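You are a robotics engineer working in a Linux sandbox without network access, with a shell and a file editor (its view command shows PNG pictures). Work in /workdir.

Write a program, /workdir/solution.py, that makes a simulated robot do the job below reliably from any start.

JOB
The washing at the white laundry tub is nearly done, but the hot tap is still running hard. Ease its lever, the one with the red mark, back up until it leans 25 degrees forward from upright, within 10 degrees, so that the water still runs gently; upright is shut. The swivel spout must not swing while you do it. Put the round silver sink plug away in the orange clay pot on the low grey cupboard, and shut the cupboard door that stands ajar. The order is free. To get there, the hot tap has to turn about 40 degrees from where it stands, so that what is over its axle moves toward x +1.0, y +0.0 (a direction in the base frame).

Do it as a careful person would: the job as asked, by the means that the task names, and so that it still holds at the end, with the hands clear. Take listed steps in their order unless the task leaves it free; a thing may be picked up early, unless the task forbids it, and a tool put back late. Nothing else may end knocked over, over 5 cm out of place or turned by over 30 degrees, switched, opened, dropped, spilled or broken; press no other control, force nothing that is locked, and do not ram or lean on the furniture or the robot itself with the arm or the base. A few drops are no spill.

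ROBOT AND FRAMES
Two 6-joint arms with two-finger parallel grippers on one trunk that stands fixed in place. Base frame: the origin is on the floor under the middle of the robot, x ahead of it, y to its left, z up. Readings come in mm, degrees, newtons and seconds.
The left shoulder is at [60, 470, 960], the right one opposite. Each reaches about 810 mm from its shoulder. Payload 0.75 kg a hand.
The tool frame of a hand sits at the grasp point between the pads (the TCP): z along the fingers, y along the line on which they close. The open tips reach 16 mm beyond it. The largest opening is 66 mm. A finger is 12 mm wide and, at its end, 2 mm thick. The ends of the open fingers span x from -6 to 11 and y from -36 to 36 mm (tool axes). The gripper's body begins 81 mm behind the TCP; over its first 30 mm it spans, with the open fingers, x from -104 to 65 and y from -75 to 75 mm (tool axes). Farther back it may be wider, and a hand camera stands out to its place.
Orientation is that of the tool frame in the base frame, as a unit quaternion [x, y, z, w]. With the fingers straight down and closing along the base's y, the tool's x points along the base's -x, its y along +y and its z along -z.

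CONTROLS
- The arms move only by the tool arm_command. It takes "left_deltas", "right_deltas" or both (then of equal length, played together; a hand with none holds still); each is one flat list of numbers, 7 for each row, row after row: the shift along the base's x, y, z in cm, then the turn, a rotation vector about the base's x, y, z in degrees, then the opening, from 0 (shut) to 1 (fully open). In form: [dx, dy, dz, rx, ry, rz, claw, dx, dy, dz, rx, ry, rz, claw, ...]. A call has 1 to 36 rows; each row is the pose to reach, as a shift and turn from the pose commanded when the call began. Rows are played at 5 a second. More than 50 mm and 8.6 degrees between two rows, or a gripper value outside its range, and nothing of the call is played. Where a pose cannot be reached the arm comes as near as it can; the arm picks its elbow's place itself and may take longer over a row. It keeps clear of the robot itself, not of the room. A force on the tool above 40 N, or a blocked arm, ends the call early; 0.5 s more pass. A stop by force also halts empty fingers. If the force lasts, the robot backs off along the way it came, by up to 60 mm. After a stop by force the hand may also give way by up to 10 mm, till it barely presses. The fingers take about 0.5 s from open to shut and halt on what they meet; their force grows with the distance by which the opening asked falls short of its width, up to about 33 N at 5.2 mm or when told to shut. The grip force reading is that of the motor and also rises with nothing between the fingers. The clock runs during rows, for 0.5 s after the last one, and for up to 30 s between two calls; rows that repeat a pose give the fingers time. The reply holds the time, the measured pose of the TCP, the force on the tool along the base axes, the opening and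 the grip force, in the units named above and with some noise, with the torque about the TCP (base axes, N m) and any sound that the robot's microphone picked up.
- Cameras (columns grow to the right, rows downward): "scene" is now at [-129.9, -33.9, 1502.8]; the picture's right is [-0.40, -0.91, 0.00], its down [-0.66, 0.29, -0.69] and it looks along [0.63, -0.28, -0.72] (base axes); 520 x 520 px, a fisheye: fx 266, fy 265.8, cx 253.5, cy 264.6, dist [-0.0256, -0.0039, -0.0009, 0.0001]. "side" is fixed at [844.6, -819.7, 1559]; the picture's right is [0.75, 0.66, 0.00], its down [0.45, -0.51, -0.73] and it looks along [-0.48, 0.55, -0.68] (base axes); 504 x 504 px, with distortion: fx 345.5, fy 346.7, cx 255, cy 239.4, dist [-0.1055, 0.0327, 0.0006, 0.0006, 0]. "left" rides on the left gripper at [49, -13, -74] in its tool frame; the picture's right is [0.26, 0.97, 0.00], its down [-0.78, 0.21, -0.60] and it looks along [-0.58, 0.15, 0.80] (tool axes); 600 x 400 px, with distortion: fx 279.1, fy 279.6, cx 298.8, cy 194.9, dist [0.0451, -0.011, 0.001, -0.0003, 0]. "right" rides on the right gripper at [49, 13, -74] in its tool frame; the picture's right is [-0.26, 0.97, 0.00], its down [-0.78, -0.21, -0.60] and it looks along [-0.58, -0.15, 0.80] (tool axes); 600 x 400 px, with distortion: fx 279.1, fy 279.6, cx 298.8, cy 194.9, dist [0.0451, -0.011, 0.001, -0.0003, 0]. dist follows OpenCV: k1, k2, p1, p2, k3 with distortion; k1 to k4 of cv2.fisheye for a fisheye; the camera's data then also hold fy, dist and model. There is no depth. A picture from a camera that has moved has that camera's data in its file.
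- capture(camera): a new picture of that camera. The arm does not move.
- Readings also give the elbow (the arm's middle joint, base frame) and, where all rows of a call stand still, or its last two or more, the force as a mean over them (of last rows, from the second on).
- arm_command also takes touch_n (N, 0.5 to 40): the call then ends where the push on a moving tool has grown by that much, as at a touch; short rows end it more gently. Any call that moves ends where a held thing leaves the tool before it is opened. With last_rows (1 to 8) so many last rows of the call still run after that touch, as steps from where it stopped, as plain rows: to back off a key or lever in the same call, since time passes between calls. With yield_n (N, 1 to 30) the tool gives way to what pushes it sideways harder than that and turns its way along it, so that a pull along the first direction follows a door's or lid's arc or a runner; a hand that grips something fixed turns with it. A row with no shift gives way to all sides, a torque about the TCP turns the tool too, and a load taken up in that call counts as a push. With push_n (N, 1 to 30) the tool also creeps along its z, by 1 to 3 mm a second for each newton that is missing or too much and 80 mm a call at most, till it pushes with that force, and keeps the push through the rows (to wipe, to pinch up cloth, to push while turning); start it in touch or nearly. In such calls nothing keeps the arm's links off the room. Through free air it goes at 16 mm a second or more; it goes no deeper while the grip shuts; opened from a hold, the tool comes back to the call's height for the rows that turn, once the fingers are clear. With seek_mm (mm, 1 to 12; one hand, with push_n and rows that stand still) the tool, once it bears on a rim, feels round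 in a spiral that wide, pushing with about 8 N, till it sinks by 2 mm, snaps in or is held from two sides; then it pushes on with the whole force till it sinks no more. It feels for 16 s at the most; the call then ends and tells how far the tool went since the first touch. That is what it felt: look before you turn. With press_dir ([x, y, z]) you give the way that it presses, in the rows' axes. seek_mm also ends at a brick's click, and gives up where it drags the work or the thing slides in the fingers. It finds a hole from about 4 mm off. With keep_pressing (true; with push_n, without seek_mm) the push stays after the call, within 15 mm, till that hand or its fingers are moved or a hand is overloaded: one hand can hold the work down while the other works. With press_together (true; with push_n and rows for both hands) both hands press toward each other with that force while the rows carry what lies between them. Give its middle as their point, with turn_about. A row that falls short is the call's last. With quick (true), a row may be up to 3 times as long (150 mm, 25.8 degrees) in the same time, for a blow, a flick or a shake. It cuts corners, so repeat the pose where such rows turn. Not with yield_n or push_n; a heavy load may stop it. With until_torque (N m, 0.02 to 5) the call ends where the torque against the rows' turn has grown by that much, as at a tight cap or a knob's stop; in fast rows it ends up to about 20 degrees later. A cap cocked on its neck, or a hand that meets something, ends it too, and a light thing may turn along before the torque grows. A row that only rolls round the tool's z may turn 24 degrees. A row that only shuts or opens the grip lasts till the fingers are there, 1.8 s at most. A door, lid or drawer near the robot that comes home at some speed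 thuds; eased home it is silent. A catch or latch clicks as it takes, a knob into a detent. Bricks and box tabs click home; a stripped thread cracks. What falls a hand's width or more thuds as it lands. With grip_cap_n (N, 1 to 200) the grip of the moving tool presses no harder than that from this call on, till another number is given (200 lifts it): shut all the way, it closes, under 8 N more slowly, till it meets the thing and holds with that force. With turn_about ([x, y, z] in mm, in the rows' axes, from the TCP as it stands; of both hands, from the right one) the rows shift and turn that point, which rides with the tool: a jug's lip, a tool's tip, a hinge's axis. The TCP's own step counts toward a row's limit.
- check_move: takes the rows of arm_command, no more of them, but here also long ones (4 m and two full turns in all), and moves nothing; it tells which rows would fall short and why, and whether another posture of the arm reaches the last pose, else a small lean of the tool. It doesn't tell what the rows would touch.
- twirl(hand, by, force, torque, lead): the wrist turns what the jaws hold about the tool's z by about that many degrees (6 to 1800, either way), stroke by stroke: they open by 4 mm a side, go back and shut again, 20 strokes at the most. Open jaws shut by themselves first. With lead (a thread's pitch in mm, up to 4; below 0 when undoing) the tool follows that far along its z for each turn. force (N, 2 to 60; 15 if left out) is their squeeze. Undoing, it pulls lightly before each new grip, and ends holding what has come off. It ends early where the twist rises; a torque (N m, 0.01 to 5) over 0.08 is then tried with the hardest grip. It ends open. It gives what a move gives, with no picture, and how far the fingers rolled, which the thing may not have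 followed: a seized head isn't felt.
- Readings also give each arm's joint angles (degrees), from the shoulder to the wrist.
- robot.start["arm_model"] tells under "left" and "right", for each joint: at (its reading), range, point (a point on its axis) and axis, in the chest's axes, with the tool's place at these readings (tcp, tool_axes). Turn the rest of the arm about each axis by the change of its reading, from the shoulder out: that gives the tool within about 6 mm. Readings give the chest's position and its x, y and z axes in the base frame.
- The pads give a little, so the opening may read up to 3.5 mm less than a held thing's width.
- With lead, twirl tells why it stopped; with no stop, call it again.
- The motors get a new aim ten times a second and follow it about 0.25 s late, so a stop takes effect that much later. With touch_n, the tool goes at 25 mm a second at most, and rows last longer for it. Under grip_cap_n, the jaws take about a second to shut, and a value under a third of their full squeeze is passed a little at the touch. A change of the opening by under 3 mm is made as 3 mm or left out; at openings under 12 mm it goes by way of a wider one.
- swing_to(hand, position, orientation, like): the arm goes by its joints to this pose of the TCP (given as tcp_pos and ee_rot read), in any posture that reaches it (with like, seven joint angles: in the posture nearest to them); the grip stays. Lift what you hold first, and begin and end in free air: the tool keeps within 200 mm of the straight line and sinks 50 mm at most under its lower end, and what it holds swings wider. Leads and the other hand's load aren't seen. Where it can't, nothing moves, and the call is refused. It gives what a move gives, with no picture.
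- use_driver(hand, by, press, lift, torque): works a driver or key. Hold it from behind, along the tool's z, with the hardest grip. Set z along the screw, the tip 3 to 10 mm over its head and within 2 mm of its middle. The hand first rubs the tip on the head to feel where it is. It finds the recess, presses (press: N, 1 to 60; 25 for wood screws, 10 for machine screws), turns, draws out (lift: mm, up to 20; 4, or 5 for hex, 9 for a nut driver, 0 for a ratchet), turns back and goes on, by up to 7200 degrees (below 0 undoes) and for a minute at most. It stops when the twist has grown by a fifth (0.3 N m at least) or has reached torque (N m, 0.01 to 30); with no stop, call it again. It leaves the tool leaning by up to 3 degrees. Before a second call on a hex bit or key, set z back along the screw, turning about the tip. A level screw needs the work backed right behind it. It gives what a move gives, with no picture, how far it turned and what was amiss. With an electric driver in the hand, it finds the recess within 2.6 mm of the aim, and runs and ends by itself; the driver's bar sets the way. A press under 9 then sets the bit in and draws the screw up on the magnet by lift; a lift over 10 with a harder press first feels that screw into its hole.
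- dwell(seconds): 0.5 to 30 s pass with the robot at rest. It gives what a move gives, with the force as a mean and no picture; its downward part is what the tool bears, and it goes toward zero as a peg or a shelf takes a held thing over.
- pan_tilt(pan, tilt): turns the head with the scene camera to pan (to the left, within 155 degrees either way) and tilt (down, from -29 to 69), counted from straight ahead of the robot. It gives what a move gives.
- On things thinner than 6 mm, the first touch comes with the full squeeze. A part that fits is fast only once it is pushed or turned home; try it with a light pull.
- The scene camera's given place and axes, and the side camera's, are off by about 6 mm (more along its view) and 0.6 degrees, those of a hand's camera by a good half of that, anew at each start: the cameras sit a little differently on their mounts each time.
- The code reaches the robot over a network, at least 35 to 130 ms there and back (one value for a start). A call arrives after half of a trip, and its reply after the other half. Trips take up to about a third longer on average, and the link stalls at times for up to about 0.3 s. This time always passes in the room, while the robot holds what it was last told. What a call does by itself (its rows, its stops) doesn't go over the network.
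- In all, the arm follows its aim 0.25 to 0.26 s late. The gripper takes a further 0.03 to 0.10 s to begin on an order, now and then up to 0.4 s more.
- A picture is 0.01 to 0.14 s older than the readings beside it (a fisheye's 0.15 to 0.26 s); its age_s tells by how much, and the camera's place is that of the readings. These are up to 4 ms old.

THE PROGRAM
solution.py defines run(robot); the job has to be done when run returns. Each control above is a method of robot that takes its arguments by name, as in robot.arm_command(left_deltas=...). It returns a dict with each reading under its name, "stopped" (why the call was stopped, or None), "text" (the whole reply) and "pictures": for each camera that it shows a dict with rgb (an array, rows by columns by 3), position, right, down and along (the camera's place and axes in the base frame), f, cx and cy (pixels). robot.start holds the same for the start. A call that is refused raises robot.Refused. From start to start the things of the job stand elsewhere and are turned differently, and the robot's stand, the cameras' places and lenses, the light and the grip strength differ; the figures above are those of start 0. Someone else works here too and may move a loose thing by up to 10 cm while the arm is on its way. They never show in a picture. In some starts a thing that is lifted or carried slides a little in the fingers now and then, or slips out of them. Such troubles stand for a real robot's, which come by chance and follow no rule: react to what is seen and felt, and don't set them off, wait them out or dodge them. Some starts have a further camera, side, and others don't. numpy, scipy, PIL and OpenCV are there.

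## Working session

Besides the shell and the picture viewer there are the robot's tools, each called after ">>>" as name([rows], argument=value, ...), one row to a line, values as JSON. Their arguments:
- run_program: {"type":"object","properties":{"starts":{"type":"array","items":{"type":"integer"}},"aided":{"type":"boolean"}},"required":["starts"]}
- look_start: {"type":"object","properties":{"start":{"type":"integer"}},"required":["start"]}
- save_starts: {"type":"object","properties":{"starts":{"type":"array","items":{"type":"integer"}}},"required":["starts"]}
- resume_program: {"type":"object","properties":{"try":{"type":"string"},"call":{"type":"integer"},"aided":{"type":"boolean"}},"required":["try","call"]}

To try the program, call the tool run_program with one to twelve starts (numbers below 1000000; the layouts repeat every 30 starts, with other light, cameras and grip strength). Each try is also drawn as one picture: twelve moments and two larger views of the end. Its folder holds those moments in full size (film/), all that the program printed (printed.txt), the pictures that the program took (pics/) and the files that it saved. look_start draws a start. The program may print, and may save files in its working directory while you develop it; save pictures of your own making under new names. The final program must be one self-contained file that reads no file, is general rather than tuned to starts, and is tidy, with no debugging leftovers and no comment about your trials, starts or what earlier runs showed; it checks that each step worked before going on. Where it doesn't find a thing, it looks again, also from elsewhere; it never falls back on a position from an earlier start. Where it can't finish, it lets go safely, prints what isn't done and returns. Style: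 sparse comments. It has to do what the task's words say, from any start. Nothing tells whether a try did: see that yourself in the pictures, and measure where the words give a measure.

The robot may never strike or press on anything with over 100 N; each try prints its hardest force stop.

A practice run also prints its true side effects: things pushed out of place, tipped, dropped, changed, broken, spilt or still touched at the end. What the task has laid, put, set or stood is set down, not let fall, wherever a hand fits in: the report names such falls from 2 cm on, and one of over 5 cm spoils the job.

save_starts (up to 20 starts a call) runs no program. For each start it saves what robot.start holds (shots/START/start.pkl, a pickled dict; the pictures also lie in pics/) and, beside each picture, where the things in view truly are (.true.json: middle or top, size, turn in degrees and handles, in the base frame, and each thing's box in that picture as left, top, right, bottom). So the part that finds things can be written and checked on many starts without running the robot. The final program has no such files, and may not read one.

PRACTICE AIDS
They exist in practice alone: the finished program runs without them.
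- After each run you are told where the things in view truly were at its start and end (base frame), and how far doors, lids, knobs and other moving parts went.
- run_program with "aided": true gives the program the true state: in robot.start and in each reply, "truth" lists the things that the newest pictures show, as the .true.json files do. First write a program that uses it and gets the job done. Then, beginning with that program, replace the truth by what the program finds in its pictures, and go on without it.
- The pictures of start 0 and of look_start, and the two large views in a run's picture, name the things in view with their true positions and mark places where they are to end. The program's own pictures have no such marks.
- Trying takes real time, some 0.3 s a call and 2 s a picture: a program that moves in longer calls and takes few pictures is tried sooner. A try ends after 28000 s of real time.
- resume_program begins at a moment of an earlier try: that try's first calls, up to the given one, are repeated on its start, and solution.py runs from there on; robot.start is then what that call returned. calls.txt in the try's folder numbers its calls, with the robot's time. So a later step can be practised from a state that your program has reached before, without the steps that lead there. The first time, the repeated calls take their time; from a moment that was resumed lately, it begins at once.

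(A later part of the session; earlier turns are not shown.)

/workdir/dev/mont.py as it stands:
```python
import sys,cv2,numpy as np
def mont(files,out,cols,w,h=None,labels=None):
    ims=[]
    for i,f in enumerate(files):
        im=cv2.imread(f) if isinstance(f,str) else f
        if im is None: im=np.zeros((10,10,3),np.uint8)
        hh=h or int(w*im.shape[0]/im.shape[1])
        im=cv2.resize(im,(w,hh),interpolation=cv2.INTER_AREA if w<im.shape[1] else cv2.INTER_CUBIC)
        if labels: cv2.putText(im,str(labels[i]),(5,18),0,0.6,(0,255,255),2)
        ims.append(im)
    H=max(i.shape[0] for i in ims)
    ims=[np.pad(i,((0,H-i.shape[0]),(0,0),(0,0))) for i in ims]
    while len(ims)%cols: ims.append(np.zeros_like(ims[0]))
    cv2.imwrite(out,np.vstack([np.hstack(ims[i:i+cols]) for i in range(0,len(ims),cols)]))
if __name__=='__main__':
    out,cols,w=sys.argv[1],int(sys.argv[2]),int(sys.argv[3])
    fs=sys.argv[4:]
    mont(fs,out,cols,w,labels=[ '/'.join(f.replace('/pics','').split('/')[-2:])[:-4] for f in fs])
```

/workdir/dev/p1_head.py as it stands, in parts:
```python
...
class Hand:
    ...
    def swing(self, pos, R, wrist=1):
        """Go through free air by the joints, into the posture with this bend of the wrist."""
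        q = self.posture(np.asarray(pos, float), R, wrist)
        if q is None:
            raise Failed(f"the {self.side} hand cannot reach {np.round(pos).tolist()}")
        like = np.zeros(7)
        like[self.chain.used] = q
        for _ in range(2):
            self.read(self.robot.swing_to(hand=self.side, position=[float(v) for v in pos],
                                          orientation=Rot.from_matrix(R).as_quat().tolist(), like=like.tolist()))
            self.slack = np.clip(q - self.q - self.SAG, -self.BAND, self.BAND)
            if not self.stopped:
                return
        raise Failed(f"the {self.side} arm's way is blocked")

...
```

>>> run_program(starts=[483,514,545,576,609,641,673,707,739,773,807,838])

```text
start 483: the program ran to its end; ended at 139 s after 93 calls; force stops 0; side effects: none; picture: runs/029_start483/film.png
truly, at the start (base frame, mm): hot tap middle [815.0, -416.0, 919.0], turned to 65.0 degrees (shut 0.0, open 85.0); plug middle [562.0, 185.0, 813.0], turned -149.0 degrees; clay pot middle [626.0, 60.0, 858.0], turned -180.0 degrees; right low cupboard door middle [391.0, 46.0, 441.0], turned to 25.0 degrees (shut 0.0, open 108.0); tap spout middle [756.0, -480.0, 1130.0], turned to 0.0 degrees (shut 0.0, open 60.0)
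truly, at the end (base frame, mm): hot tap middle [827.0, -416.0, 929.0], turned to 20.7 degrees (shut 0.0, open 85.0); plug middle [626.0, 60.0, 821.0], turned -170.0 degrees; clay pot middle [626.0, 60.0, 858.0], turned -180.0 degrees; right low cupboard door middle [476.0, 61.0, 441.0], turned to 0.0 degrees (shut 0.0, open 108.0); tap spout middle [756.0, -480.0, 1130.0], turned to -0.0 degrees (shut 0.0, open 60.0)
truly, parts that move: hot tap turns from 0 (shut) to 85 (open) degrees: 65 at the start, 20.7 to 65 on the way, 20.7 at the end; right low cupboard door turns from 0 (shut) to 108 (open) degrees: 25 at the start, 0 to 25 on the way, 0 at the end; tap spout turns from 0 (shut) to 60 (open) degrees: 0 at the start, 0 to 0 on the way, -0 at the end; cold tap turns from 0 (shut) to 85 (open) degrees: 0 at the start, 0 to 0 on the way, 0 at the end

start 514: the program ran to its end; ended at 118 s after 80 calls; force stops 0; side effects: none; picture: runs/029_start514/film.png
truly, at the start (base frame, mm): hot tap middle [815.0, -417.0, 919.0], turned to 65.0 degrees (shut 0.0, open 85.0); plug middle [547.0, 200.0, 813.0], turned -25.0 degrees; clay pot middle [570.0, 27.0, 858.0], turned 180.0 degrees; right low cupboard door middle [391.0, 46.0, 441.0], turned to 25.0 degrees (shut 0.0, open 108.0); tap spout middle [756.0, -480.0, 1130.0], turned to 0.0 degrees (shut 0.0, open 60.0); sponge middle [570.0, -83.0, 816.0]
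truly, at the end (base frame, mm): hot tap middle [824.0, -417.0, 928.0], turned to 28.6 degrees (shut 0.0, open 85.0); plug middle [570.0, 27.0, 821.0], turned -25.0 degrees; clay pot middle [570.0, 27.0, 858.0], turned 180.0 degrees; right low cupboard door middle [476.0, 61.0, 441.0], turned to 0.0 degrees (shut 0.0, open 108.0); tap spout middle [756.0, -480.0, 1130.0], turned to 0.0 degrees (shut 0.0, open 60.0); sponge middle [570.0, -83.0, 816.0]
truly, parts that move: hot tap turns from 0 (shut) to 85 (open) degrees: 65 at the start, 28.6 to 65.1 on the way, 28.6 at the end; right low cupboard door turns from 0 (shut) to 108 (open) degrees: 25 at the start, 0 to 25 on the way, 0 at the end; tap spout turns from 0 (shut) to 60 (open) degrees: 0 at the start, 0 to 0 on the way, 0 at the end; cold tap turns from 0 (shut) to 85 (open) degrees: 0 at the start, 0 to 0 on the way, 0 at the end

start 545: the program ran to its end; ended at 111 s after 74 calls; force stops 0; side effects: none; picture: runs/029_start545/film.png
truly, at the start (base frame, mm): hot tap middle [815.0, -467.0, 919.0], turned to 65.0 degrees (shut 0.0, open 85.0); plug middle [556.0, 146.0, 813.0], turned 98.0 degrees; clay pot middle [584.0, 19.0, 858.0], turned -174.0 degrees; right low cupboard door middle [391.0, -4.0, 441.0], turned to 25.0 degrees (shut 0.0, open 108.0); tap spout middle [756.0, -530.0, 1130.0], turned to 0.0 degrees (shut 0.0, open 60.0)
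truly, at the end (base frame, mm): hot tap middle [827.0, -467.0, 929.0], turned to 20.3 degrees (shut 0.0, open 85.0); plug middle [584.0, 18.0, 821.0], turned 89.0 degrees; clay pot middle [584.0, 19.0, 858.0], turned -174.0 degrees; right low cupboard door middle [476.0, 11.0, 441.0], turned to -0.0 degrees (shut 0.0, open 108.0); tap spout middle [756.0, -530.0, 1130.0], turned to 0.0 degrees (shut 0.0, open 60.0)
truly, parts that move: hot tap turns from 0 (shut) to 85 (open) degrees: 65 at the start, 20.3 to 65 on the way, 20.3 at the end; right low cupboard door turns from 0 (shut) to 108 (open) degrees: 25 at the start, -0 to 25 on the way, -0 at the end; tap spout turns from 0 (shut) to 60 (open) degrees: 0 at the start, 0 to 0 on the way, 0 at the end; cold tap turns from 0 (shut) to 85 (open) degrees: 0 at the start, 0 to 0 on the way, 0 at the end; left low cupboard door turns from 0 (shut) to 108 (open) degrees: 0 at the start, 0 to 0 on the way, 0 at the end

start 576: the program ran to its end; ended at 126 s after 82 calls; force stops 0; side effects: none; picture: runs/029_start576/film.png
truly, at the start (base frame, mm): hot tap middle [815.0, -416.0, 919.0], turned to 65.0 degrees (shut 0.0, open 85.0); plug middle [542.0, 191.0, 813.0], turned -35.0 degrees; clay pot middle [614.0, 60.0, 858.0], turned -180.0 degrees; right low cupboard door middle [391.0, 46.0, 441.0], turned to 25.0 degrees (shut 0.0, open 108.0); tap spout middle [756.0, -480.0, 1130.0], turned to 0.0 degrees (shut 0.0, open 60.0)
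truly, at the end (base frame, mm): hot tap middle [827.0, -416.0, 929.0], turned to 20.4 degrees (shut 0.0, open 85.0); plug middle [614.0, 59.0, 821.0], turned -28.0 degrees; clay pot middle [614.0, 60.0, 858.0], turned -180.0 degrees; right low cupboard door middle [476.0, 61.0, 441.0], turned to -0.0 degrees (shut 0.0, open 108.0); tap spout middle [756.0, -480.0, 1130.0], turned to -0.0 degrees (shut 0.0, open 60.0); sponge middle [614.0, -50.0, 816.0]
truly, parts that move: hot tap turns from 0 (shut) to 85 (open) degrees: 65 at the start, 20.4 to 65 on the way, 20.4 at the end; right low cupboard door turns from 0 (shut) to 108 (open) degrees: 25 at the start, -0 to 25 on the way, -0 at the end; tap spout turns from 0 (shut) to 60 (open) degrees: 0 at the start, 0 to 0 on the way, -0 at the end; cold tap turns from 0 (shut) to 85 (open) degrees: 0 at the start, 0 to 0 on the way, 0 at the end

start 609: the program ran to its end; ended at 117 s after 74 calls; force stops 0; side effects: none; picture: runs/029_start609/film.png
truly, at the start (base frame, mm): hot tap middle [815.0, -417.0, 919.0], turned to 65.0 degrees (shut 0.0, open 85.0); plug middle [538.0, 201.0, 813.0], turned -111.0 degrees; clay pot middle [638.0, 60.0, 858.0], turned 180.0 degrees; right low cupboard door middle [391.0, 46.0, 441.0], turned to 25.0 degrees (shut 0.0, open 108.0); tap spout middle [756.0, -480.0, 1130.0], turned to 0.0 degrees (shut 0.0, open 60.0)
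truly, at the end (base frame, mm): hot tap middle [825.0, -417.0, 929.0], turned to 25.1 degrees (shut 0.0, open 85.0); plug middle [638.0, 60.0, 821.0], turned -108.0 degrees; clay pot middle [638.0, 60.0, 858.0], turned 180.0 degrees; right low cupboard door middle [476.0, 61.0, 441.0], turned to 0.0 degrees (shut 0.0, open 108.0); tap spout middle [756.0, -480.0, 1130.0], turned to 0.0 degrees (shut 0.0, open 60.0)
truly, parts that move: hot tap turns from 0 (shut) to 85 (open) degrees: 65 at the start, 25.1 to 65 on the way, 25.1 at the end; right low cupboard door turns from 0 (shut) to 108 (open) degrees: 25 at the start, 0 to 25 on the way, 0 at the end; tap spout turns from 0 (shut) to 60 (open) degrees: 0 at the start, 0 to 0 on the way, 0 at the end; cold tap turns from 0 (shut) to 85 (open) degrees: 0 at the start, 0 to 0 on the way, 0 at the end

start 641: the program ran to its end; ended at 111 s after 70 calls; force stops 0; side effects: none; picture: runs/029_start641/film.png
truly, at the start (base frame, mm): hot tap middle [815.0, -367.0, 919.0], turned to 65.0 degrees (shut 0.0, open 85.0); plug middle [520.0, 193.0, 813.0], turned 167.0 degrees; clay pot middle [570.0, 74.0, 858.0], turned 180.0 degrees; right low cupboard door middle [391.0, 96.0, 441.0], turned to 25.0 degrees (shut 0.0, open 108.0); tap spout middle [756.0, -430.0, 1130.0], turned to 0.0 degrees (shut 0.0, open 60.0); sponge middle [570.0, -36.0, 816.0]
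truly, at the end (base frame, mm): hot tap middle [825.0, -367.0, 929.0], turned to 25.2 degrees (shut 0.0, open 85.0); plug middle [570.0, 74.0, 821.0], turned 160.0 degrees; clay pot middle [570.0, 74.0, 858.0], turned 180.0 degrees; right low cupboard door middle [476.0, 111.0, 441.0], turned to 0.0 degrees (shut 0.0, open 108.0); tap spout middle [756.0, -430.0, 1130.0], turned to 0.0 degrees (shut 0.0, open 60.0); sponge middle [570.0, -36.0, 816.0]
truly, parts that move: hot tap turns from 0 (shut) to 85 (open) degrees: 65 at the start, 25.2 to 65.1 on the way, 25.2 at the end; right low cupboard door turns from 0 (shut) to 108 (open) degrees: 25 at the start, 0 to 25 on the way, 0 at the end; tap spout turns from 0 (shut) to 60 (open) degrees: 0 at the start, 0 to 0 on the way, 0 at the end; cold tap turns from 0 (shut) to 85 (open) degrees: 0 at the start, 0 to 0 on the way, 0 at the end; left low cupboard door turns from 0 (shut) to 108 (open) degrees: 0 at the start, 0 to 0 on the way, 0 at the end

start 673: the program ran to its end; ended at 109 s after 70 calls; force stops 0; side effects: none; picture: runs/029_start673/film.png
truly, at the start (base frame, mm): hot tap middle [815.0, -416.0, 919.0], turned to 65.0 degrees (shut 0.0, open 85.0); plug middle [525.0, 200.0, 813.0], turned 47.0 degrees; clay pot middle [531.0, 60.0, 858.0], turned -180.0 degrees; right low cupboard door middle [391.0, 46.0, 441.0], turned to 25.0 degrees (shut 0.0, open 108.0); tap spout middle [756.0, -480.0, 1130.0], turned to 0.0 degrees (shut 0.0, open 60.0); sponge middle [531.0, -50.0, 816.0]
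truly, at the end (base frame, mm): hot tap middle [826.0, -416.0, 929.0], turned to 23.0 degrees (shut 0.0, open 85.0); plug middle [531.0, 61.0, 821.0], turned 26.0 degrees; clay pot middle [531.0, 60.0, 858.0], turned 180.0 degrees; right low cupboard door middle [476.0, 61.0, 441.0], turned to 0.0 degrees (shut 0.0, open 108.0); tap spout middle [756.0, -480.0, 1130.0], turned to 0.0 degrees (shut 0.0, open 60.0); sponge middle [531.0, -50.0, 816.0]
truly, parts that move: hot tap turns from 0 (shut) to 85 (open) degrees: 65 at the start, 23 to 65 on the way, 23 at the end; right low cupboard door turns from 0 (shut) to 108 (open) degrees: 25 at the start, 0 to 25 on the way, 0 at the end; tap spout turns from 0 (shut) to 60 (open) degrees: 0 at the start, 0 to 0 on the way, 0 at the end; cold tap turns from 0 (shut) to 85 (open) degrees: 0 at the start, 0 to 0 on the way, 0 at the end

start 707: the program ran to its end; ended at 243 s after 169 calls; force stops 0; side effects: none; picture: runs/029_start707/film.png
truly, at the start (base frame, mm): hot tap middle [815.0, -417.0, 919.0], turned to 65.0 degrees (shut 0.0, open 85.0); plug middle [561.0, 206.0, 813.0], turned -141.0 degrees; clay pot middle [533.0, 60.0, 858.0], turned 180.0 degrees; right low cupboard door middle [391.0, 46.0, 441.0], turned to 25.0 degrees (shut 0.0, open 108.0); tap spout middle [756.0, -480.0, 1130.0], turned to 0.0 degrees (shut 0.0, open 60.0); sponge middle [533.0, -50.0, 816.0]
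truly, at the end (base frame, mm): hot tap middle [825.0, -417.0, 929.0], turned to 26.6 degrees (shut 0.0, open 85.0); plug middle [533.0, 60.0, 821.0], turned -157.0 degrees; clay pot middle [533.0, 60.0, 858.0], turned 180.0 degrees; right low cupboard door middle [476.0, 61.0, 441.0], turned to 0.0 degrees (shut 0.0, open 108.0); tap spout middle [756.0, -480.0, 1130.0], turned to 0.0 degrees (shut 0.0, open 60.0); sponge middle [533.0, -50.0, 816.0]
truly, parts that move: hot tap turns from 0 (shut) to 85 (open) degrees: 65 at the start, 26.6 to 65.2 on the way, 26.6 at the end; right low cupboard door turns from 0 (shut) to 108 (open) degrees: 25 at the start, 0 to 25 on the way, 0 at the end; tap spout turns from 0 (shut) to 60 (open) degrees: 0 at the start, 0 to 0 on the way, 0 at the end; cold tap turns from 0 (shut) to 85 (open) degrees: 0 at the start, 0 to 0 on the way, 0 at the end

start 739: the program ran to its end; ended at 114 s after 70 calls; force stops 0; side effects: none; picture: runs/029_start739/film.png
truly, at the start (base frame, mm): hot tap middle [815.0, -367.0, 919.0], turned to 65.0 degrees (shut 0.0, open 85.0); plug middle [571.0, 270.0, 813.0], turned 96.0 degrees; clay pot middle [547.0, 110.0, 858.0], turned 180.0 degrees; right low cupboard door middle [391.0, 96.0, 441.0], turned to 25.0 degrees (shut 0.0, open 108.0); tap spout middle [756.0, -430.0, 1130.0], turned to 0.0 degrees (shut 0.0, open 60.0); sponge middle [547.0, 0.0, 816.0]
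truly, at the end (base frame, mm): hot tap middle [825.0, -367.0, 929.0], turned to 24.4 degrees (shut 0.0, open 85.0); plug middle [547.0, 110.0, 821.0], turned 80.0 degrees; clay pot middle [547.0, 110.0, 858.0], turned 180.0 degrees; right low cupboard door middle [476.0, 111.0, 441.0], turned to 0.0 degrees (shut 0.0, open 108.0); tap spout middle [756.0, -430.0, 1130.0], turned to 0.0 degrees (shut 0.0, open 60.0); sponge middle [547.0, 0.0, 816.0]
truly, parts that move: hot tap turns from 0 (shut) to 85 (open) degrees: 65 at the start, 24.4 to 65 on the way, 24.4 at the end; right low cupboard door turns from 0 (shut) to 108 (open) degrees: 25 at the start, 0 to 25 on the way, 0 at the end; tap spout turns from 0 (shut) to 60 (open) degrees: 0 at the start, 0 to 0 on the way, 0 at the end; cold tap turns from 0 (shut) to 85 (open) degrees: 0 at the start, 0 to 0 on the way, 0 at the end

start 773: the program ran to its end; ended at 112 s after 71 calls; force stops 0; side effects: none; picture: runs/029_start773/film.png
truly, at the start (base frame, mm): hot tap middle [815.0, -466.0, 919.0], turned to 65.0 degrees (shut 0.0, open 85.0); plug middle [570.0, 135.0, 813.0], turned 178.0 degrees; clay pot middle [546.0, 10.0, 858.0], turned -180.0 degrees; right low cupboard door middle [391.0, -4.0, 441.0], turned to 25.0 degrees (shut 0.0, open 108.0); tap spout middle [756.0, -530.0, 1130.0], turned to 0.0 degrees (shut 0.0, open 60.0); sponge middle [546.0, -100.0, 816.0]
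truly, at the end (base frame, mm): hot tap middle [826.0, -466.0, 929.0], turned to 24.5 degrees (shut 0.0, open 85.0); plug middle [544.0, 11.0, 821.0], turned 162.0 degrees; clay pot middle [545.0, 11.0, 858.0], turned -178.0 degrees; right low cupboard door middle [476.0, 11.0, 441.0], turned to 0.0 degrees (shut 0.0, open 108.0); tap spout middle [756.0, -530.0, 1130.0], turned to 0.0 degrees (shut 0.0, open 60.0); sponge middle [546.0, -100.0, 816.0]
truly, parts that move: hot tap turns from 0 (shut) to 85 (open) degrees: 65 at the start, 24.5 to 65 on the way, 24.5 at the end; right low cupboard door turns from 0 (shut) to 108 (open) degrees: 25 at the start, 0 to 25 on the way, 0 at the end; tap spout turns from 0 (shut) to 60 (open) degrees: 0 at the start, 0 to 0 on the way, 0 at the end; cold tap turns from 0 (shut) to 85 (open) degrees: 0 at the start, 0 to 0 on the way, 0 at the end; left low cupboard door turns from 0 (shut) to 108 (open) degrees: 0 at the start, 0 to 0 on the way, 0 at the end

start 807: the program ran to its end; ended at 109 s after 71 calls; force stops 0; side effects: none; picture: runs/029_start807/film.png
truly, at the start (base frame, mm): hot tap middle [815.0, -416.0, 919.0], turned to 65.0 degrees (shut 0.0, open 85.0); plug middle [574.0, 209.0, 813.0], turned 46.0 degrees; clay pot middle [628.0, 60.0, 858.0], turned -180.0 degrees; right low cupboard door middle [391.0, 46.0, 441.0], turned to 25.0 degrees (shut 0.0, open 108.0); tap spout middle [756.0, -480.0, 1130.0], turned to 0.0 degrees (shut 0.0, open 60.0)
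truly, at the end (base frame, mm): hot tap middle [827.0, -416.0, 929.0], turned to 20.7 degrees (shut 0.0, open 85.0); plug middle [628.0, 60.0, 821.0], turned 35.0 degrees; clay pot middle [628.0, 60.0, 858.0], turned -180.0 degrees; right low cupboard door middle [476.0, 61.0, 441.0], turned to 0.0 degrees (shut 0.0, open 108.0); tap spout middle [756.0, -480.0, 1130.0], turned to -0.0 degrees (shut 0.0, open 60.0)
truly, parts that move: hot tap turns from 0 (shut) to 85 (open) degrees: 65 at the start, 20.7 to 65 on the way, 20.7 at the end; right low cupboard door turns from 0 (shut) to 108 (open) degrees: 25 at the start, 0 to 25 on the way, 0 at the end; tap spout turns from 0 (shut) to 60 (open) degrees: 0 at the start, 0 to 0 on the way, -0 at the end; cold tap turns from 0 (shut) to 85 (open) degrees: 0 at the start, 0 to 0 on the way, 0 at the end

start 838: the program ran to its end; ended at 114 s after 70 calls; force stops 0; side effects: none; picture: runs/029_start838/film.png
truly, at the start (base frame, mm): hot tap middle [815.0, -416.0, 919.0], turned to 65.0 degrees (shut 0.0, open 85.0); plug middle [523.0, 170.0, 813.0], turned -3.0 degrees; clay pot middle [591.0, 60.0, 858.0], turned -180.0 degrees; right low cupboard door middle [391.0, 46.0, 441.0], turned to 25.0 degrees (shut 0.0, open 108.0); tap spout middle [756.0, -480.0, 1130.0], turned to 0.0 degrees (shut 0.0, open 60.0); sponge middle [591.0, -50.0, 816.0]
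truly, at the end (base frame, mm): hot tap middle [826.0, -416.0, 929.0], turned to 22.9 degrees (shut 0.0, open 85.0); plug middle [591.0, 59.0, 821.0], turned -6.0 degrees; clay pot middle [591.0, 60.0, 858.0], turned 180.0 degrees; right low cupboard door middle [476.0, 61.0, 441.0], turned to -0.0 degrees (shut 0.0, open 108.0); tap spout middle [756.0, -480.0, 1130.0], turned to 0.0 degrees (shut 0.0, open 60.0); sponge middle [591.0, -50.0, 816.0]
truly, parts that move: hot tap turns from 0 (shut) to 85 (open) degrees: 65 at the start, 22.9 to 65 on the way, 22.9 at the end; right low cupboard door turns from 0 (shut) to 108 (open) degrees: 25 at the start, -0 to 25 on the way, -0 at the end; tap spout turns from 0 (shut) to 60 (open) degrees: 0 at the start, 0 to 0 on the way, 0 at the end; cold tap turns from 0 (shut) to 85 (open) degrees: 0 at the start, 0 to 0 on the way, 0 at the end
```

```bash
cd /workdir/runs; wc -c 029_*/printed.txt | tail -13 | tr '\n' ' '; echo; head -5 029_start707/calls.txt | cut -c1-200; for s in 707 483 576 514; do echo == $s; awk '{printf "%s ", $0}' 029_start$s/calls.txt | sed -E 's/arm_command/m/g; s/capture/C/g; s/swing_to/SW/g' | cut -c1-100; ls 029_start$s/pics/*.png | sed 's#.*/##; s#.png##' | tr '\n' ' '; echo; done
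cd /workdir/dev; python3 - <<'E'
import glob,cv2
from mont import mont
f=sorted(glob.glob('/workdir/runs/029_start707/pics/*_left.png'))[2:]
print(len(f))
mont([cv2.imread(x) for x in f],'m1.png',8,240,labels=[x.split('/')[-1][:3] for x in f])
f=sorted(glob.glob('/workdir/runs/029_start483/pics/*_left.png'))[2:]
mont([cv2.imread(x) for x in f],'m2.png',7,240,labels=[x.split('/')[-1][:3] for x in f])
E
```

```text
0 029_start483/printed.txt 0 029_start514/printed.txt 0 029_start545/printed.txt 0 029_start576/printed.txt 0 029_start609/printed.txt 0 029_start641/printed.txt 0 029_start673/printed.txt 0 029_start707/printed.txt 0 029_start739/printed.txt 0 029_start773/printed.txt 0 029_start807/printed.txt 0 029_start838/printed.txt 0 total 
1 0.1 s capture
2 0.4 s capture
3 4.5 s swing_to
4 4.7 s capture
5 8.4 s arm_command
== 707
1 0.1 s C 2 0.4 s C 3 4.5 s SW 4 4.7 s C 5 8.4 s m 6 8.6 s C 7 11.1 s m 8 11.3 s C 9 13.6 s m 10 13.
000_left 000_right 000_scene 000_side 001_left 002_right 004_right 007_right 009_right 012_right 026_right 033_left 038_left 054_left 057_left 060_left 062_left 064_left 067_left 069_left 080_left 083_left 085_left 088_left 090_left 093_left 095_left 098_left 100_left 111_left 113_left 115_left 117_left 120_left 122_left 124_left 126_left 136_left 138_left 140_left 142_left 145_left 147_left 149_left 151_left 162_left 165_left 167_left 169_left 171_left 173_left 176_left 178_left 180_left 188_left 190_left 192_left 199_left 
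== 483
1 0.1 s C 2 0.3 s C 3 4.3 s SW 4 4.4 s C 5 8.1 s m 6 8.1 s C 7 10.7 s m 8 10.7 s C 9 12.9 s m 10 13.
000_left 000_right 000_scene 000_side 001_left 002_right 004_right 007_right 009_right 011_right 025_right 033_left 037_left 052_left 056_left 058_left 061_left 063_left 065_left 068_left 078_left 080_left 083_left 085_left 088_left 090_left 092_left 094_left 101_left 103_left 105_left 112_left 
== 576
1 0.1 s C 2 0.3 s C 3 4.4 s SW 4 4.5 s C 5 8.3 s m 6 8.4 s C 7 11.0 s m 8 11.1 s C 9 13.3 s m 10 13.
000_left 000_right 000_scene 000_side 001_left 002_right 004_right 007_right 009_right 012_right 025_right 032_left 036_left 051_left 055_left 058_left 060_left 062_left 067_left 069_left 071_left 074_left 076_left 078_left 089_left 091_left 094_left 100_left 
== 514
1 0.1 s C 2 0.3 s C 3 4.3 s SW 4 4.4 s C 5 8.1 s m 6 8.1 s C 7 10.5 s m 8 10.5 s C 9 13.0 s m 10 13.
000_left 000_right 000_scene 000_side 001_left 002_right 004_right 007_right 009_right 011_right 024_right 032_left 036_left 052_left 056_left 058_left 061_left 063_left 067_left 069_left 071_left 074_left 076_left 082_left 087_left 090_left 096_left 
47
```

View /workdir/dev/m1.png

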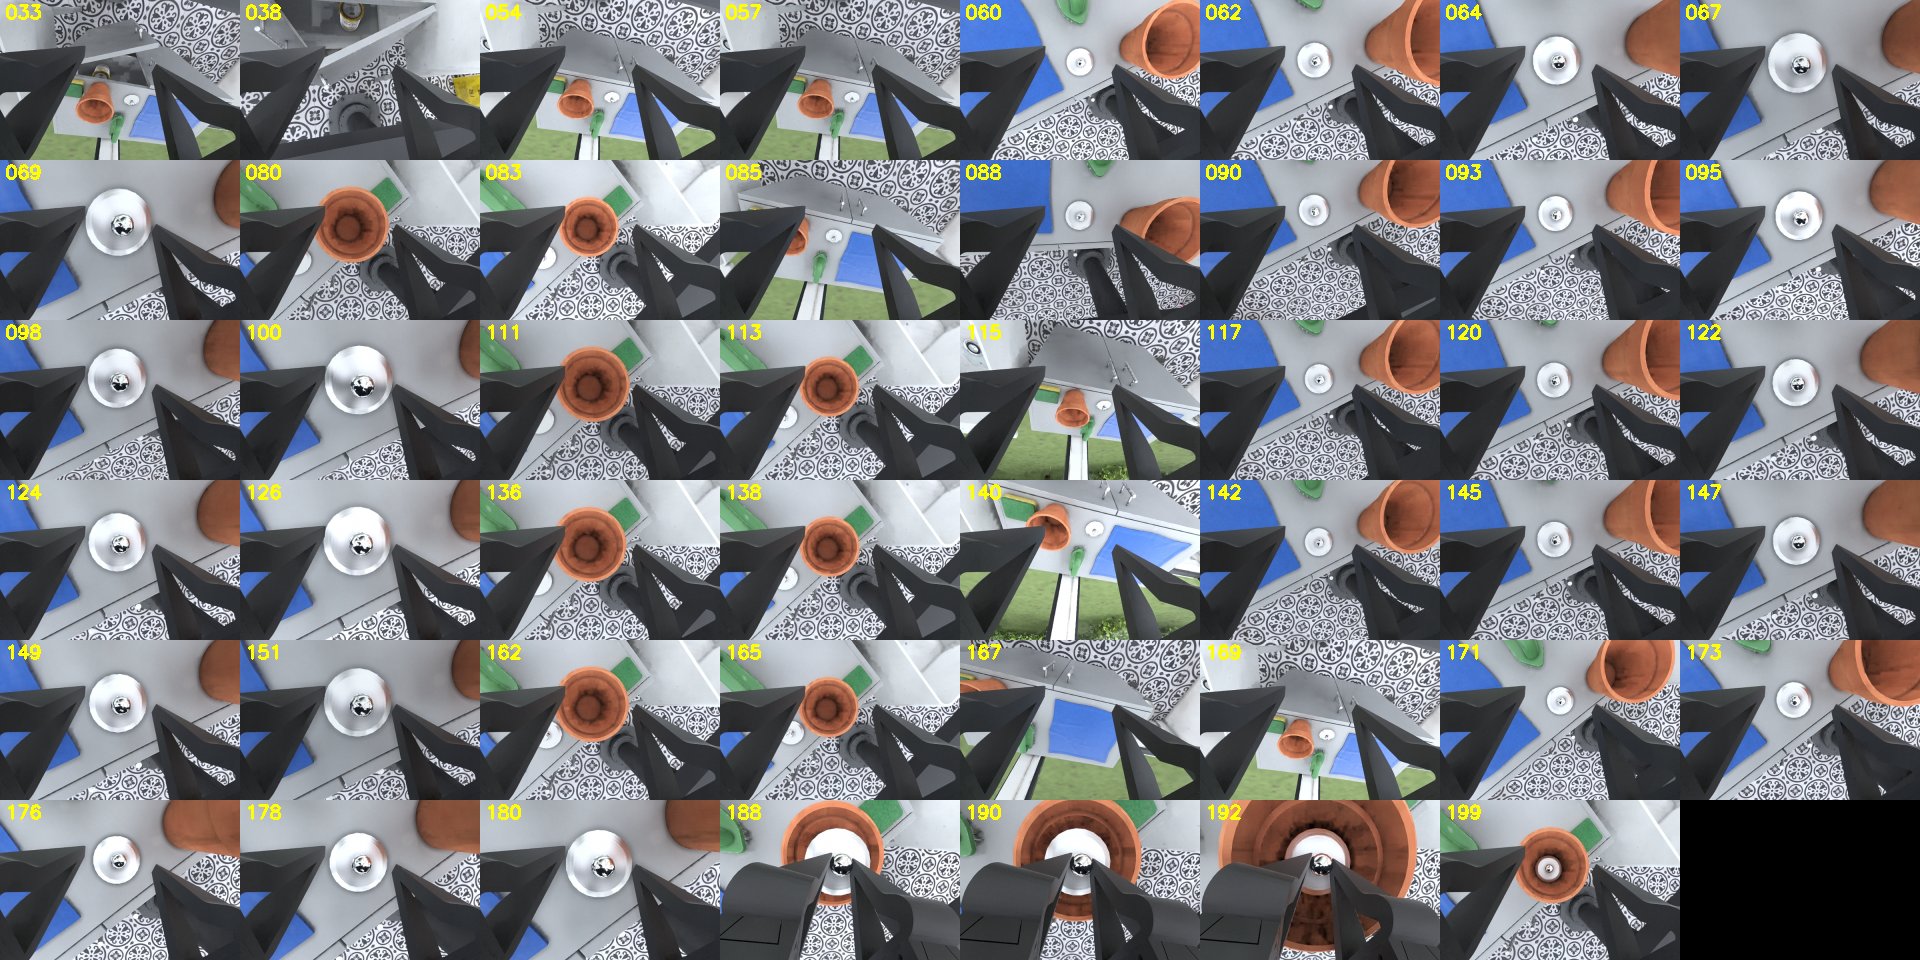

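View /workdir/dev/m2.png

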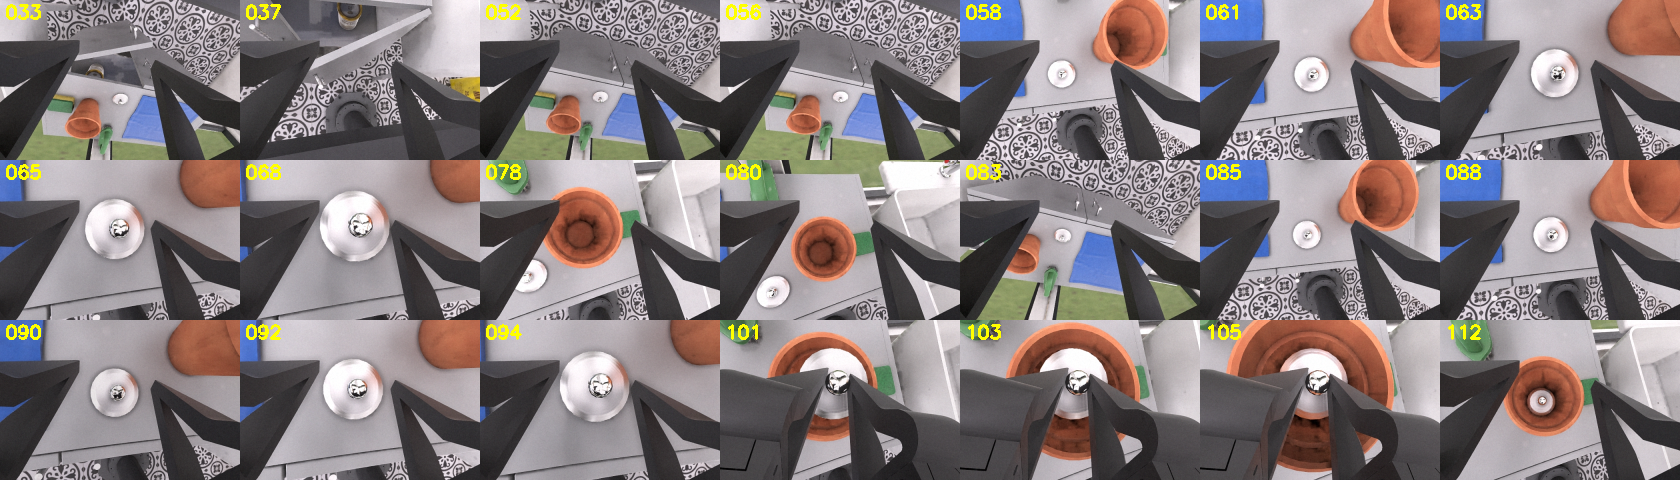

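```bash
cd /workdir/dev; ls; cat mk.sh; cat nv.sh; cmp final_v2.py ../solution.py && echo same; wc -l ../solution.py
```

```text
base.py
caps.py
d1.py
d2.py
d3.py
d4.py
d5.py
ds.py
e1.py
e2.py
e3.py
e5.py
f1.py
final_v1.py
final_v2.py
g1.py
g10.py
g11.py
g12.py
g2.py
g3.py
g4.py
g5.py
g6.py
g7.py
g8.py
g9.py
id1.py
id1b.py
k1.py
k2.py
k3.py
kin.py
lg.py
m1.png
m2.png
m3.png
mk.sh
mont.py
nv.sh
o1.txt
o2.txt
ov1.py
p1_head.py
p1_v2.bak
p2_old.py
p2_plugsee.py
p3_tapsee.py
p4_doorsee.py
p5_tap.py
p6_cupboard.py
p6_v2.bak
p7_run.py
sum.sh
summ.py
t1.py
t2.py
t3.py
t4.py
t5.py
t6.py
t7.pkl
t7.py
t8.py
t9.py
taps.sh
tapset.pkl
x1.py
x10.py
x2.py
x3.py
x4.py
x5.py
x6.py
x7.py
x8.py
x9.py
x_common.py
x_rec.py
#!/bin/bash
# mk.sh dev|final
cd /workdir/dev
P="p1_head.py p3_tapsee.py p5_tap.py p2_plugsee.py p4_doorsee.py p6_cupboard.py p7_run.py"
if [ "$1" = final ]; then cat $P | grep -v '#DEV' > ../solution.py; else cat $P x_rec.py x9.py > ../solution.py; fi
python3 -c "import ast;ast.parse(open('/workdir/solution.py').read())"; wc -l ../solution.py
grep -E "survey the plug|grip choice|approach|gripped|short|plug lost|PLACE|NOW|carry" $1/notes.txt | sed -E 's/tap=[0-9.]+ door=-?[0-9.]+//; s/(approach [0-9]+ \[[^]]*\]) (\[[^]]*\]|None) (-?[0-9]+) \[[^]]*\] \[[^]]*\]/\1 room \3/; s/(carry \[[^]]*\] \[[^]]*\] [0-9.]+) \[[^]]*\]/\1/; s/([0-9]\.[0-9])[0-9]{5,}/\1/g; s/stopped in row ([0-9]+) \(left hand\): (.{30})[^|]*/STOP \2/' | cut -c1-175
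same
989 ../solution.py
```

```bash
cd /workdir/dev; cat p6_cupboard.py p7_run.py
```

```text
# ---------------------------------------------------------------- the door

PUSH_RADIUS, PUSH_DEPTH = 290.0, 38.0
FINGERTIP = np.array([TIP_X[1], 0, TIP_Z])
LOOKOUTS = [((215, -385, 140), 90), ((290, -280, 170), 90), ((200, -440, 140), 78), ((330, -340, 170), 75),
            ((300, -120, 170), 90)]


def survey(hand, find, name, pot=None, first=0):
    """Look down on the cupboard from one place after another until find(view, pot) has a result."""
    for offset, dip in LOOKOUTS[first:] + LOOKOUTS[:first]:
        hand.swing(hand.chain.shoulder + offset, aim(0, dip))
        view = hand.look()
        seen = find_pot(view)
        pot = pot if seen is None else seen
        found = None if pot is None else find(view, pot)
        note('survey', name, seen, vars(found) if isinstance(found, Door) else found)  #DEV
        if found is not None:
            return found, pot
    raise Failed(f"{name} is not to be seen")


def from_above(hand, point, dip, lead):
    """Tool axes with the camera on top. Heading off the arm's line by lead keeps the wrist's roll in its range."""
    return aim(heading(point - hand.chain.shoulder) + lead, dip, 180)


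def push_door(hand, door, pot, beyond):
    """Lower the shut fingers before the door and push it along its arc until its catch clicks."""
    def pose(angle, out, up=-PUSH_DEPTH, dip=None, lead=25):
        point = door.hinge + PUSH_RADIUS * door.along(angle) - out * door.through(angle) + up * UP
        R = from_above(hand, point, dip or min(60 + angle, 85), lead)
        return point - R @ FINGERTIP, R

    def off_door(points):
        return (points - door.hinge) @ door.through(door.angle)

    hand.swing(*pose(door.angle, 55, 210, 45, 40))
    hand.move(*pose(door.angle, 55, 140, 45, 40), within=10)
    strip = find_strip(hand.look(), pot, lambda p: door.spans(p, door.angle) & (np.abs(off_door(p)) < 55))
    note('near strip', strip, None if strip is None else off_door(strip[0]))  #DEV
    if strip is None:
        return
    door.hinge = door.hinge + off_door(strip[0].mean(0)) * door.through(door.angle)
    hand.set_claw(0.0)
    angle = door.angle
    if hand.move(*pose(angle, 35, 25)) and hand.move(*pose(angle, 35), step=10):
        for angle in np.linspace(door.angle, 0, int(door.angle / 5) + 2)[1:]:
            hand.move(*pose(angle, 0), step=7, within=np.inf)
            note('push', round(angle, 1), hand.pos, hand.q, hand.force, hand.stopped, 'click' in hand.text)  #DEV
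            if hand.stopped or "click" in hand.text:
                break
        else:
            hand.move(*pose(0, -beyond), step=3, within=np.inf, touch_n=25)
            note('press', hand.pos, hand.force, hand.stopped, 'click' in hand.text)  #DEV
    hand.move(hand.pos - 20 * door.through(angle), within=10)
    hand.rise(door.hinge[2] + 180)
    hand.set_claw(1.0)


def shut_door(hand):
    door, pot = survey(hand, see_door, "the door that stands ajar")
    for beyond in (10, 20, 30):
        push_door(hand, door, pot, beyond)
        door, pot = survey(hand, lambda view, pot: see_door(view, pot, door), "the door", pot)
        if door.angle < 2.5:
            return
    raise Failed(f"the door stands open by {door.angle:.0f} degrees")


# ---------------------------------------------------------------- the plug

KNOB_IN_TOOL = np.array([2.0, 0, 6.5])
OVER_RIM = UP * (POT_HEIGHT + 18)
LEAD, LET_GO, EASY_REACH = 12, 0.42, 26.0


def box(*spans):
    grid = np.meshgrid(*(np.linspace(a, b, int((b - a) / 8) + 2) for a, b in spans))
    return np.stack(grid, -1).reshape(-1, 3)


def clearance(pos, R, claw, pot):
    """The least distance between the pot's wall and the hand at this place, or at any of these places."""
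    body = np.vstack([*finger_corners(66 * claw, np.arange(0, 98, 3)),
                      box((-104, 30), (-75, 75), (-111, -81)), box((30, 68), (-33, 7), (-111, -64))])
    points = (np.reshape(pos, (-1, 1, 3)) + body @ R.T - pot).reshape(-1, 3)
    section = np.c_[np.hypot(points[:, 0], points[:, 1]), points[:, 2]] - [POT_OUTSIDE[0] - 3.5, 0]
    wall = np.array([POT_RADIUS - POT_OUTSIDE[0], POT_HEIGHT - 3])
    nearest = np.clip(section @ wall / (wall @ wall), 0, 1)[:, None] * wall
    return np.linalg.norm(section - nearest, axis=1).min() - 4


def on_knob(foot, R):
    """Where the TCP is when it holds the plug's knob with the plug's foot here."""
    return foot + UP * KNOB_Z - R @ KNOB_IN_TOOL


def slant(point, pot):
    """The way up from this point, per mm of height. Beside the pot it leans away from the flaring wall."""
    out = (point - pot) * [1, 1, 0]
    gap = np.linalg.norm(out)
    return UP + unit(out) * (125 - gap) / OVER_RIM[2] if POT_RADIUS < gap < 125 else UP


def above(hand, plug, pot, R, height):
    """The place at this height on the way to the plug and back: clear of the pot, and within easy reach."""
    foot = plug + height * slant(plug, pot)
    spare = min(hand.chain.spare_reach(on_knob(plug, R), R), EASY_REACH)
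    return foot + hand.chain.draw_in(on_knob(foot, R), R, spare)


def room_on_way(hand, plug, pot, R):
    """The open hand's clearance all the way down to the plug."""
    return clearance([on_knob(above(hand, plug, pot, R, height), R) for height in range(0, 130, 6)], R, 1.0, pot)


def steepest(hand, foot):
    """The steepest dip that holds the plug here with the elbow still bent, which keeps the force reading low."""
    spare = {}
    for dip in range(76, 29, -2):
        R = from_above(hand, foot, dip, LEAD)
        spare[dip] = min(hand.chain.spare_reach(on_knob(foot, R), R), EASY_REACH)
    return max(spare, key=spare.get)


def choose_grip(hand, plug, pot):
    """The lead, tool axes and clearance of the grip that keeps the hand best clear of the pot; or None."""
    options, level = [], max(steepest(hand, pot + OVER_RIM), 52)
    for lead in np.outer((LEAD, 22, 32, 42, 52, 65), (-1, 1)).ravel():
        for dip in (46, 52, 58, 64, 70):
            R = from_above(hand, plug, dip, lead)
            if hand.chain.spare_reach(on_knob(plug, R), R) > 12:
                room = room_on_way(hand, plug, pot, R)
                spare = hand.chain.spare_reach(on_knob(plug + UP * 160, R), R)
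                merit = min(room, 25) + min(room, 12) + 0.3 * min(spare, 30) - 0.05 * abs(lead) - 0.2 * abs(dip - level)
                if room > 3:
                    options.append((merit, lead, dip, room))
    if not options:
        return None
    _, lead, dip, room = max(options)
    note('grip choice', max(options))  #DEV
    return lead, from_above(hand, plug, dip, lead), room


def grip_plug(hand, plug, pot):
    """Come down on the plug's knob and grip it. Gives the plug, the pot and the hand's lead, or None."""
    for _ in range(4):
        grip = choose_grip(hand, plug, pot)
        if grip is None:
            return None
        lead, R, planned = grip
        hand.swing(on_knob(above(hand, plug, pot, R, 160), R), R)
        for height in (110, 50, 18, 0, 0):
            view = hand.look()
            before, plug = plug, find_plug(view, plug, 150)
            if plug is None:
                note('plug lost', height)  #DEV
                return None
            pot = np.r_[pot[:2], plug[2]]
            seen = follow_pot(view, pot)
            pot = pot if seen is None else seen
            room = room_on_way(hand, plug, pot, R)
            note('approach', height, plug, seen, round(room), hand.pos, hand.q, hand.force)  #DEV
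            if np.linalg.norm((plug - before)[:2]) > 10 + height / 6 or room < np.clip(planned - 6, 3, 12):
                break
            if not hand.move(on_knob(above(hand, plug, pot, R, height), R), R, step=12, within=3 + height / 20):
                break
        else:
            hand.set_claw(0.0)
            note('gripped', hand.width)  #DEV
            return (plug, pot, lead) if holds_plug(hand) else None
        hand.rise(plug[2] + 180, slant(hand.pos, pot))
    return None


def holds_plug(hand):
    return hand.claw == 0 and 8 < hand.width < 30


def carry(hand, foot, R, **options):
    """Bring the held plug's foot to this place. False if the plug is lost or the way is blocked."""
    for _ in range(2):
        arrived = hand.move(on_knob(foot, R), R, **options)
        note('carry', foot, hand.pos - on_knob(foot, R), hand.width, hand.q, hand.force, hand.stopped)  #DEV
        if arrived or not holds_plug(hand):
            break
    return arrived and holds_plug(hand)


def pot_beside_plug(hand, pot):
    view = hand.look()
    knob = hand.pos + hand.R @ KNOB_IN_TOOL
    view.hide(knob - UP * (KNOB_Z - PLUG_RIM_Z) + CIRCLE * (PLUG_RADIUS + 3))
    return follow_pot(view, pot)


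def lower_plug(hand, plug, pot, lead):
    """Lift the plug over the pot, lower it as far as the hand fits in and let go. Gives the pot, or None."""
    if not carry(hand, above(hand, plug, pot, hand.R, OVER_RIM[2]), hand.R, step=12):
        return None
    for _ in range(4):
        R = from_above(hand, pot, steepest(hand, pot + OVER_RIM), np.sign(lead) * LEAD)
        depths = (h for h in range(12, 110, 2) if clearance(on_knob(pot + UP * h, R), R, LET_GO, pot) > 7)
        stages = ((OVER_RIM, 12, 3), (UP * (POT_HEIGHT - 12), 7, 3), (UP * next(depths, 110), 7, 4.5))
        for height, step, within in stages:
            if not carry(hand, pot + height, R, step=step, within=within):
                return None
            seen = pot_beside_plug(hand, pot)
            before, pot = pot, pot if seen is None else seen
            if np.linalg.norm(pot - before) > 10 or (seen is None and height is OVER_RIM):
                break
        else:
            hand.set_claw(LET_GO)
            return pot
        hand.rise(on_knob(pot + OVER_RIM, R)[2])
        if seen is None:
            carry(hand, pot + OVER_RIM + UP * 50 - 90 * unit(R[:, 2] * [1, 1, 0]), R)
            pot = pot_beside_plug(hand, pot)
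            if pot is None:
                break
    return None


def put_back(hand, plug, pot, R):
    """Set the plug down where it was taken from."""
    hand.rise(on_knob(plug + OVER_RIM, R)[2], slant(hand.pos, pot))
    if carry(hand, above(hand, plug, pot, R, OVER_RIM[2]), R):
        carry(hand, plug, R, step=8)


def check_pot(hand, pot, lead):
    """Look into the pot from above: is the plug in it?"""
    for height in (170, 220):
        R = from_above(hand, pot, min(steepest(hand, pot + UP * height), 56), np.sign(lead) * LEAD)
        hand.move(on_knob(pot + UP * height, R) - 10 * R[:, 2], R, within=12)
        view = hand.look()
        seen = follow_pot(view, pot)
        ok = seen is not None and plug_in_pot(view, seen); note('check', seen, view.dbg, ok)  #DEV
        if seen is not None:
            pot = seen
            if plug_in_pot(view, pot):
                return True
    return False


def let_go(hand, z, way=UP):
    """Open the fingers a little, rise to this height, and open them fully there."""
    if hand.claw < LET_GO:
        hand.set_claw(LET_GO)
    hand.rise(z, way)
    hand.set_claw(1.0)


def stow_plug(hand):
    pot = None
    for attempt in range(7):
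        plug, pot = survey(hand, spot_plug, "the plug", pot, attempt % len(LOOKOUTS))
        gripped = grip_plug(hand, plug, pot)
        if gripped:
            (plug, pot, lead), R = gripped, hand.R
            try:
                seen = lower_plug(hand, plug, pot, lead)
                pot = pot if seen is None else seen
            finally:
                if holds_plug(hand):
                    put_back(hand, plug, pot, R)
        let_go(hand, pot[2] + 190, slant(hand.pos, pot))
        if gripped and check_pot(hand, pot, lead):
            return
    raise Failed("the plug could not be brought into the pot")


def leave_cupboard(hand):
    """Let go, rise clear of the cupboard and return to the first lookout."""
    offset, dip = LOOKOUTS[0]
    if hand.claw < 1 or hand.pos[2] < hand.chain.shoulder[2]:
        let_go(hand, hand.chain.shoulder[2] + 30)
    hand.swing(hand.chain.shoulder + offset, aim(0, dip))


# ---------------------------------------------------------------- the job

def run(robot):
    left, right = Hand(robot, "left"), Hand(robot, "right")
    for hand in (left, right):
        hand.calibrate()
    for hand, step, leave, task in ((right, ease_tap, leave_tap, "ease the hot tap back"),
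                                    (left, shut_door, leave_cupboard, "shut the cupboard door"),
                                    (left, stow_plug, leave_cupboard, "put the plug into the pot")):
        for action, name in ((step, task), (leave, f"draw the {hand.side} hand back")):
            try:
                action(hand)
            except (Failed, robot.Refused) as why:
                print(f"Not done: {name} ({why})")
```

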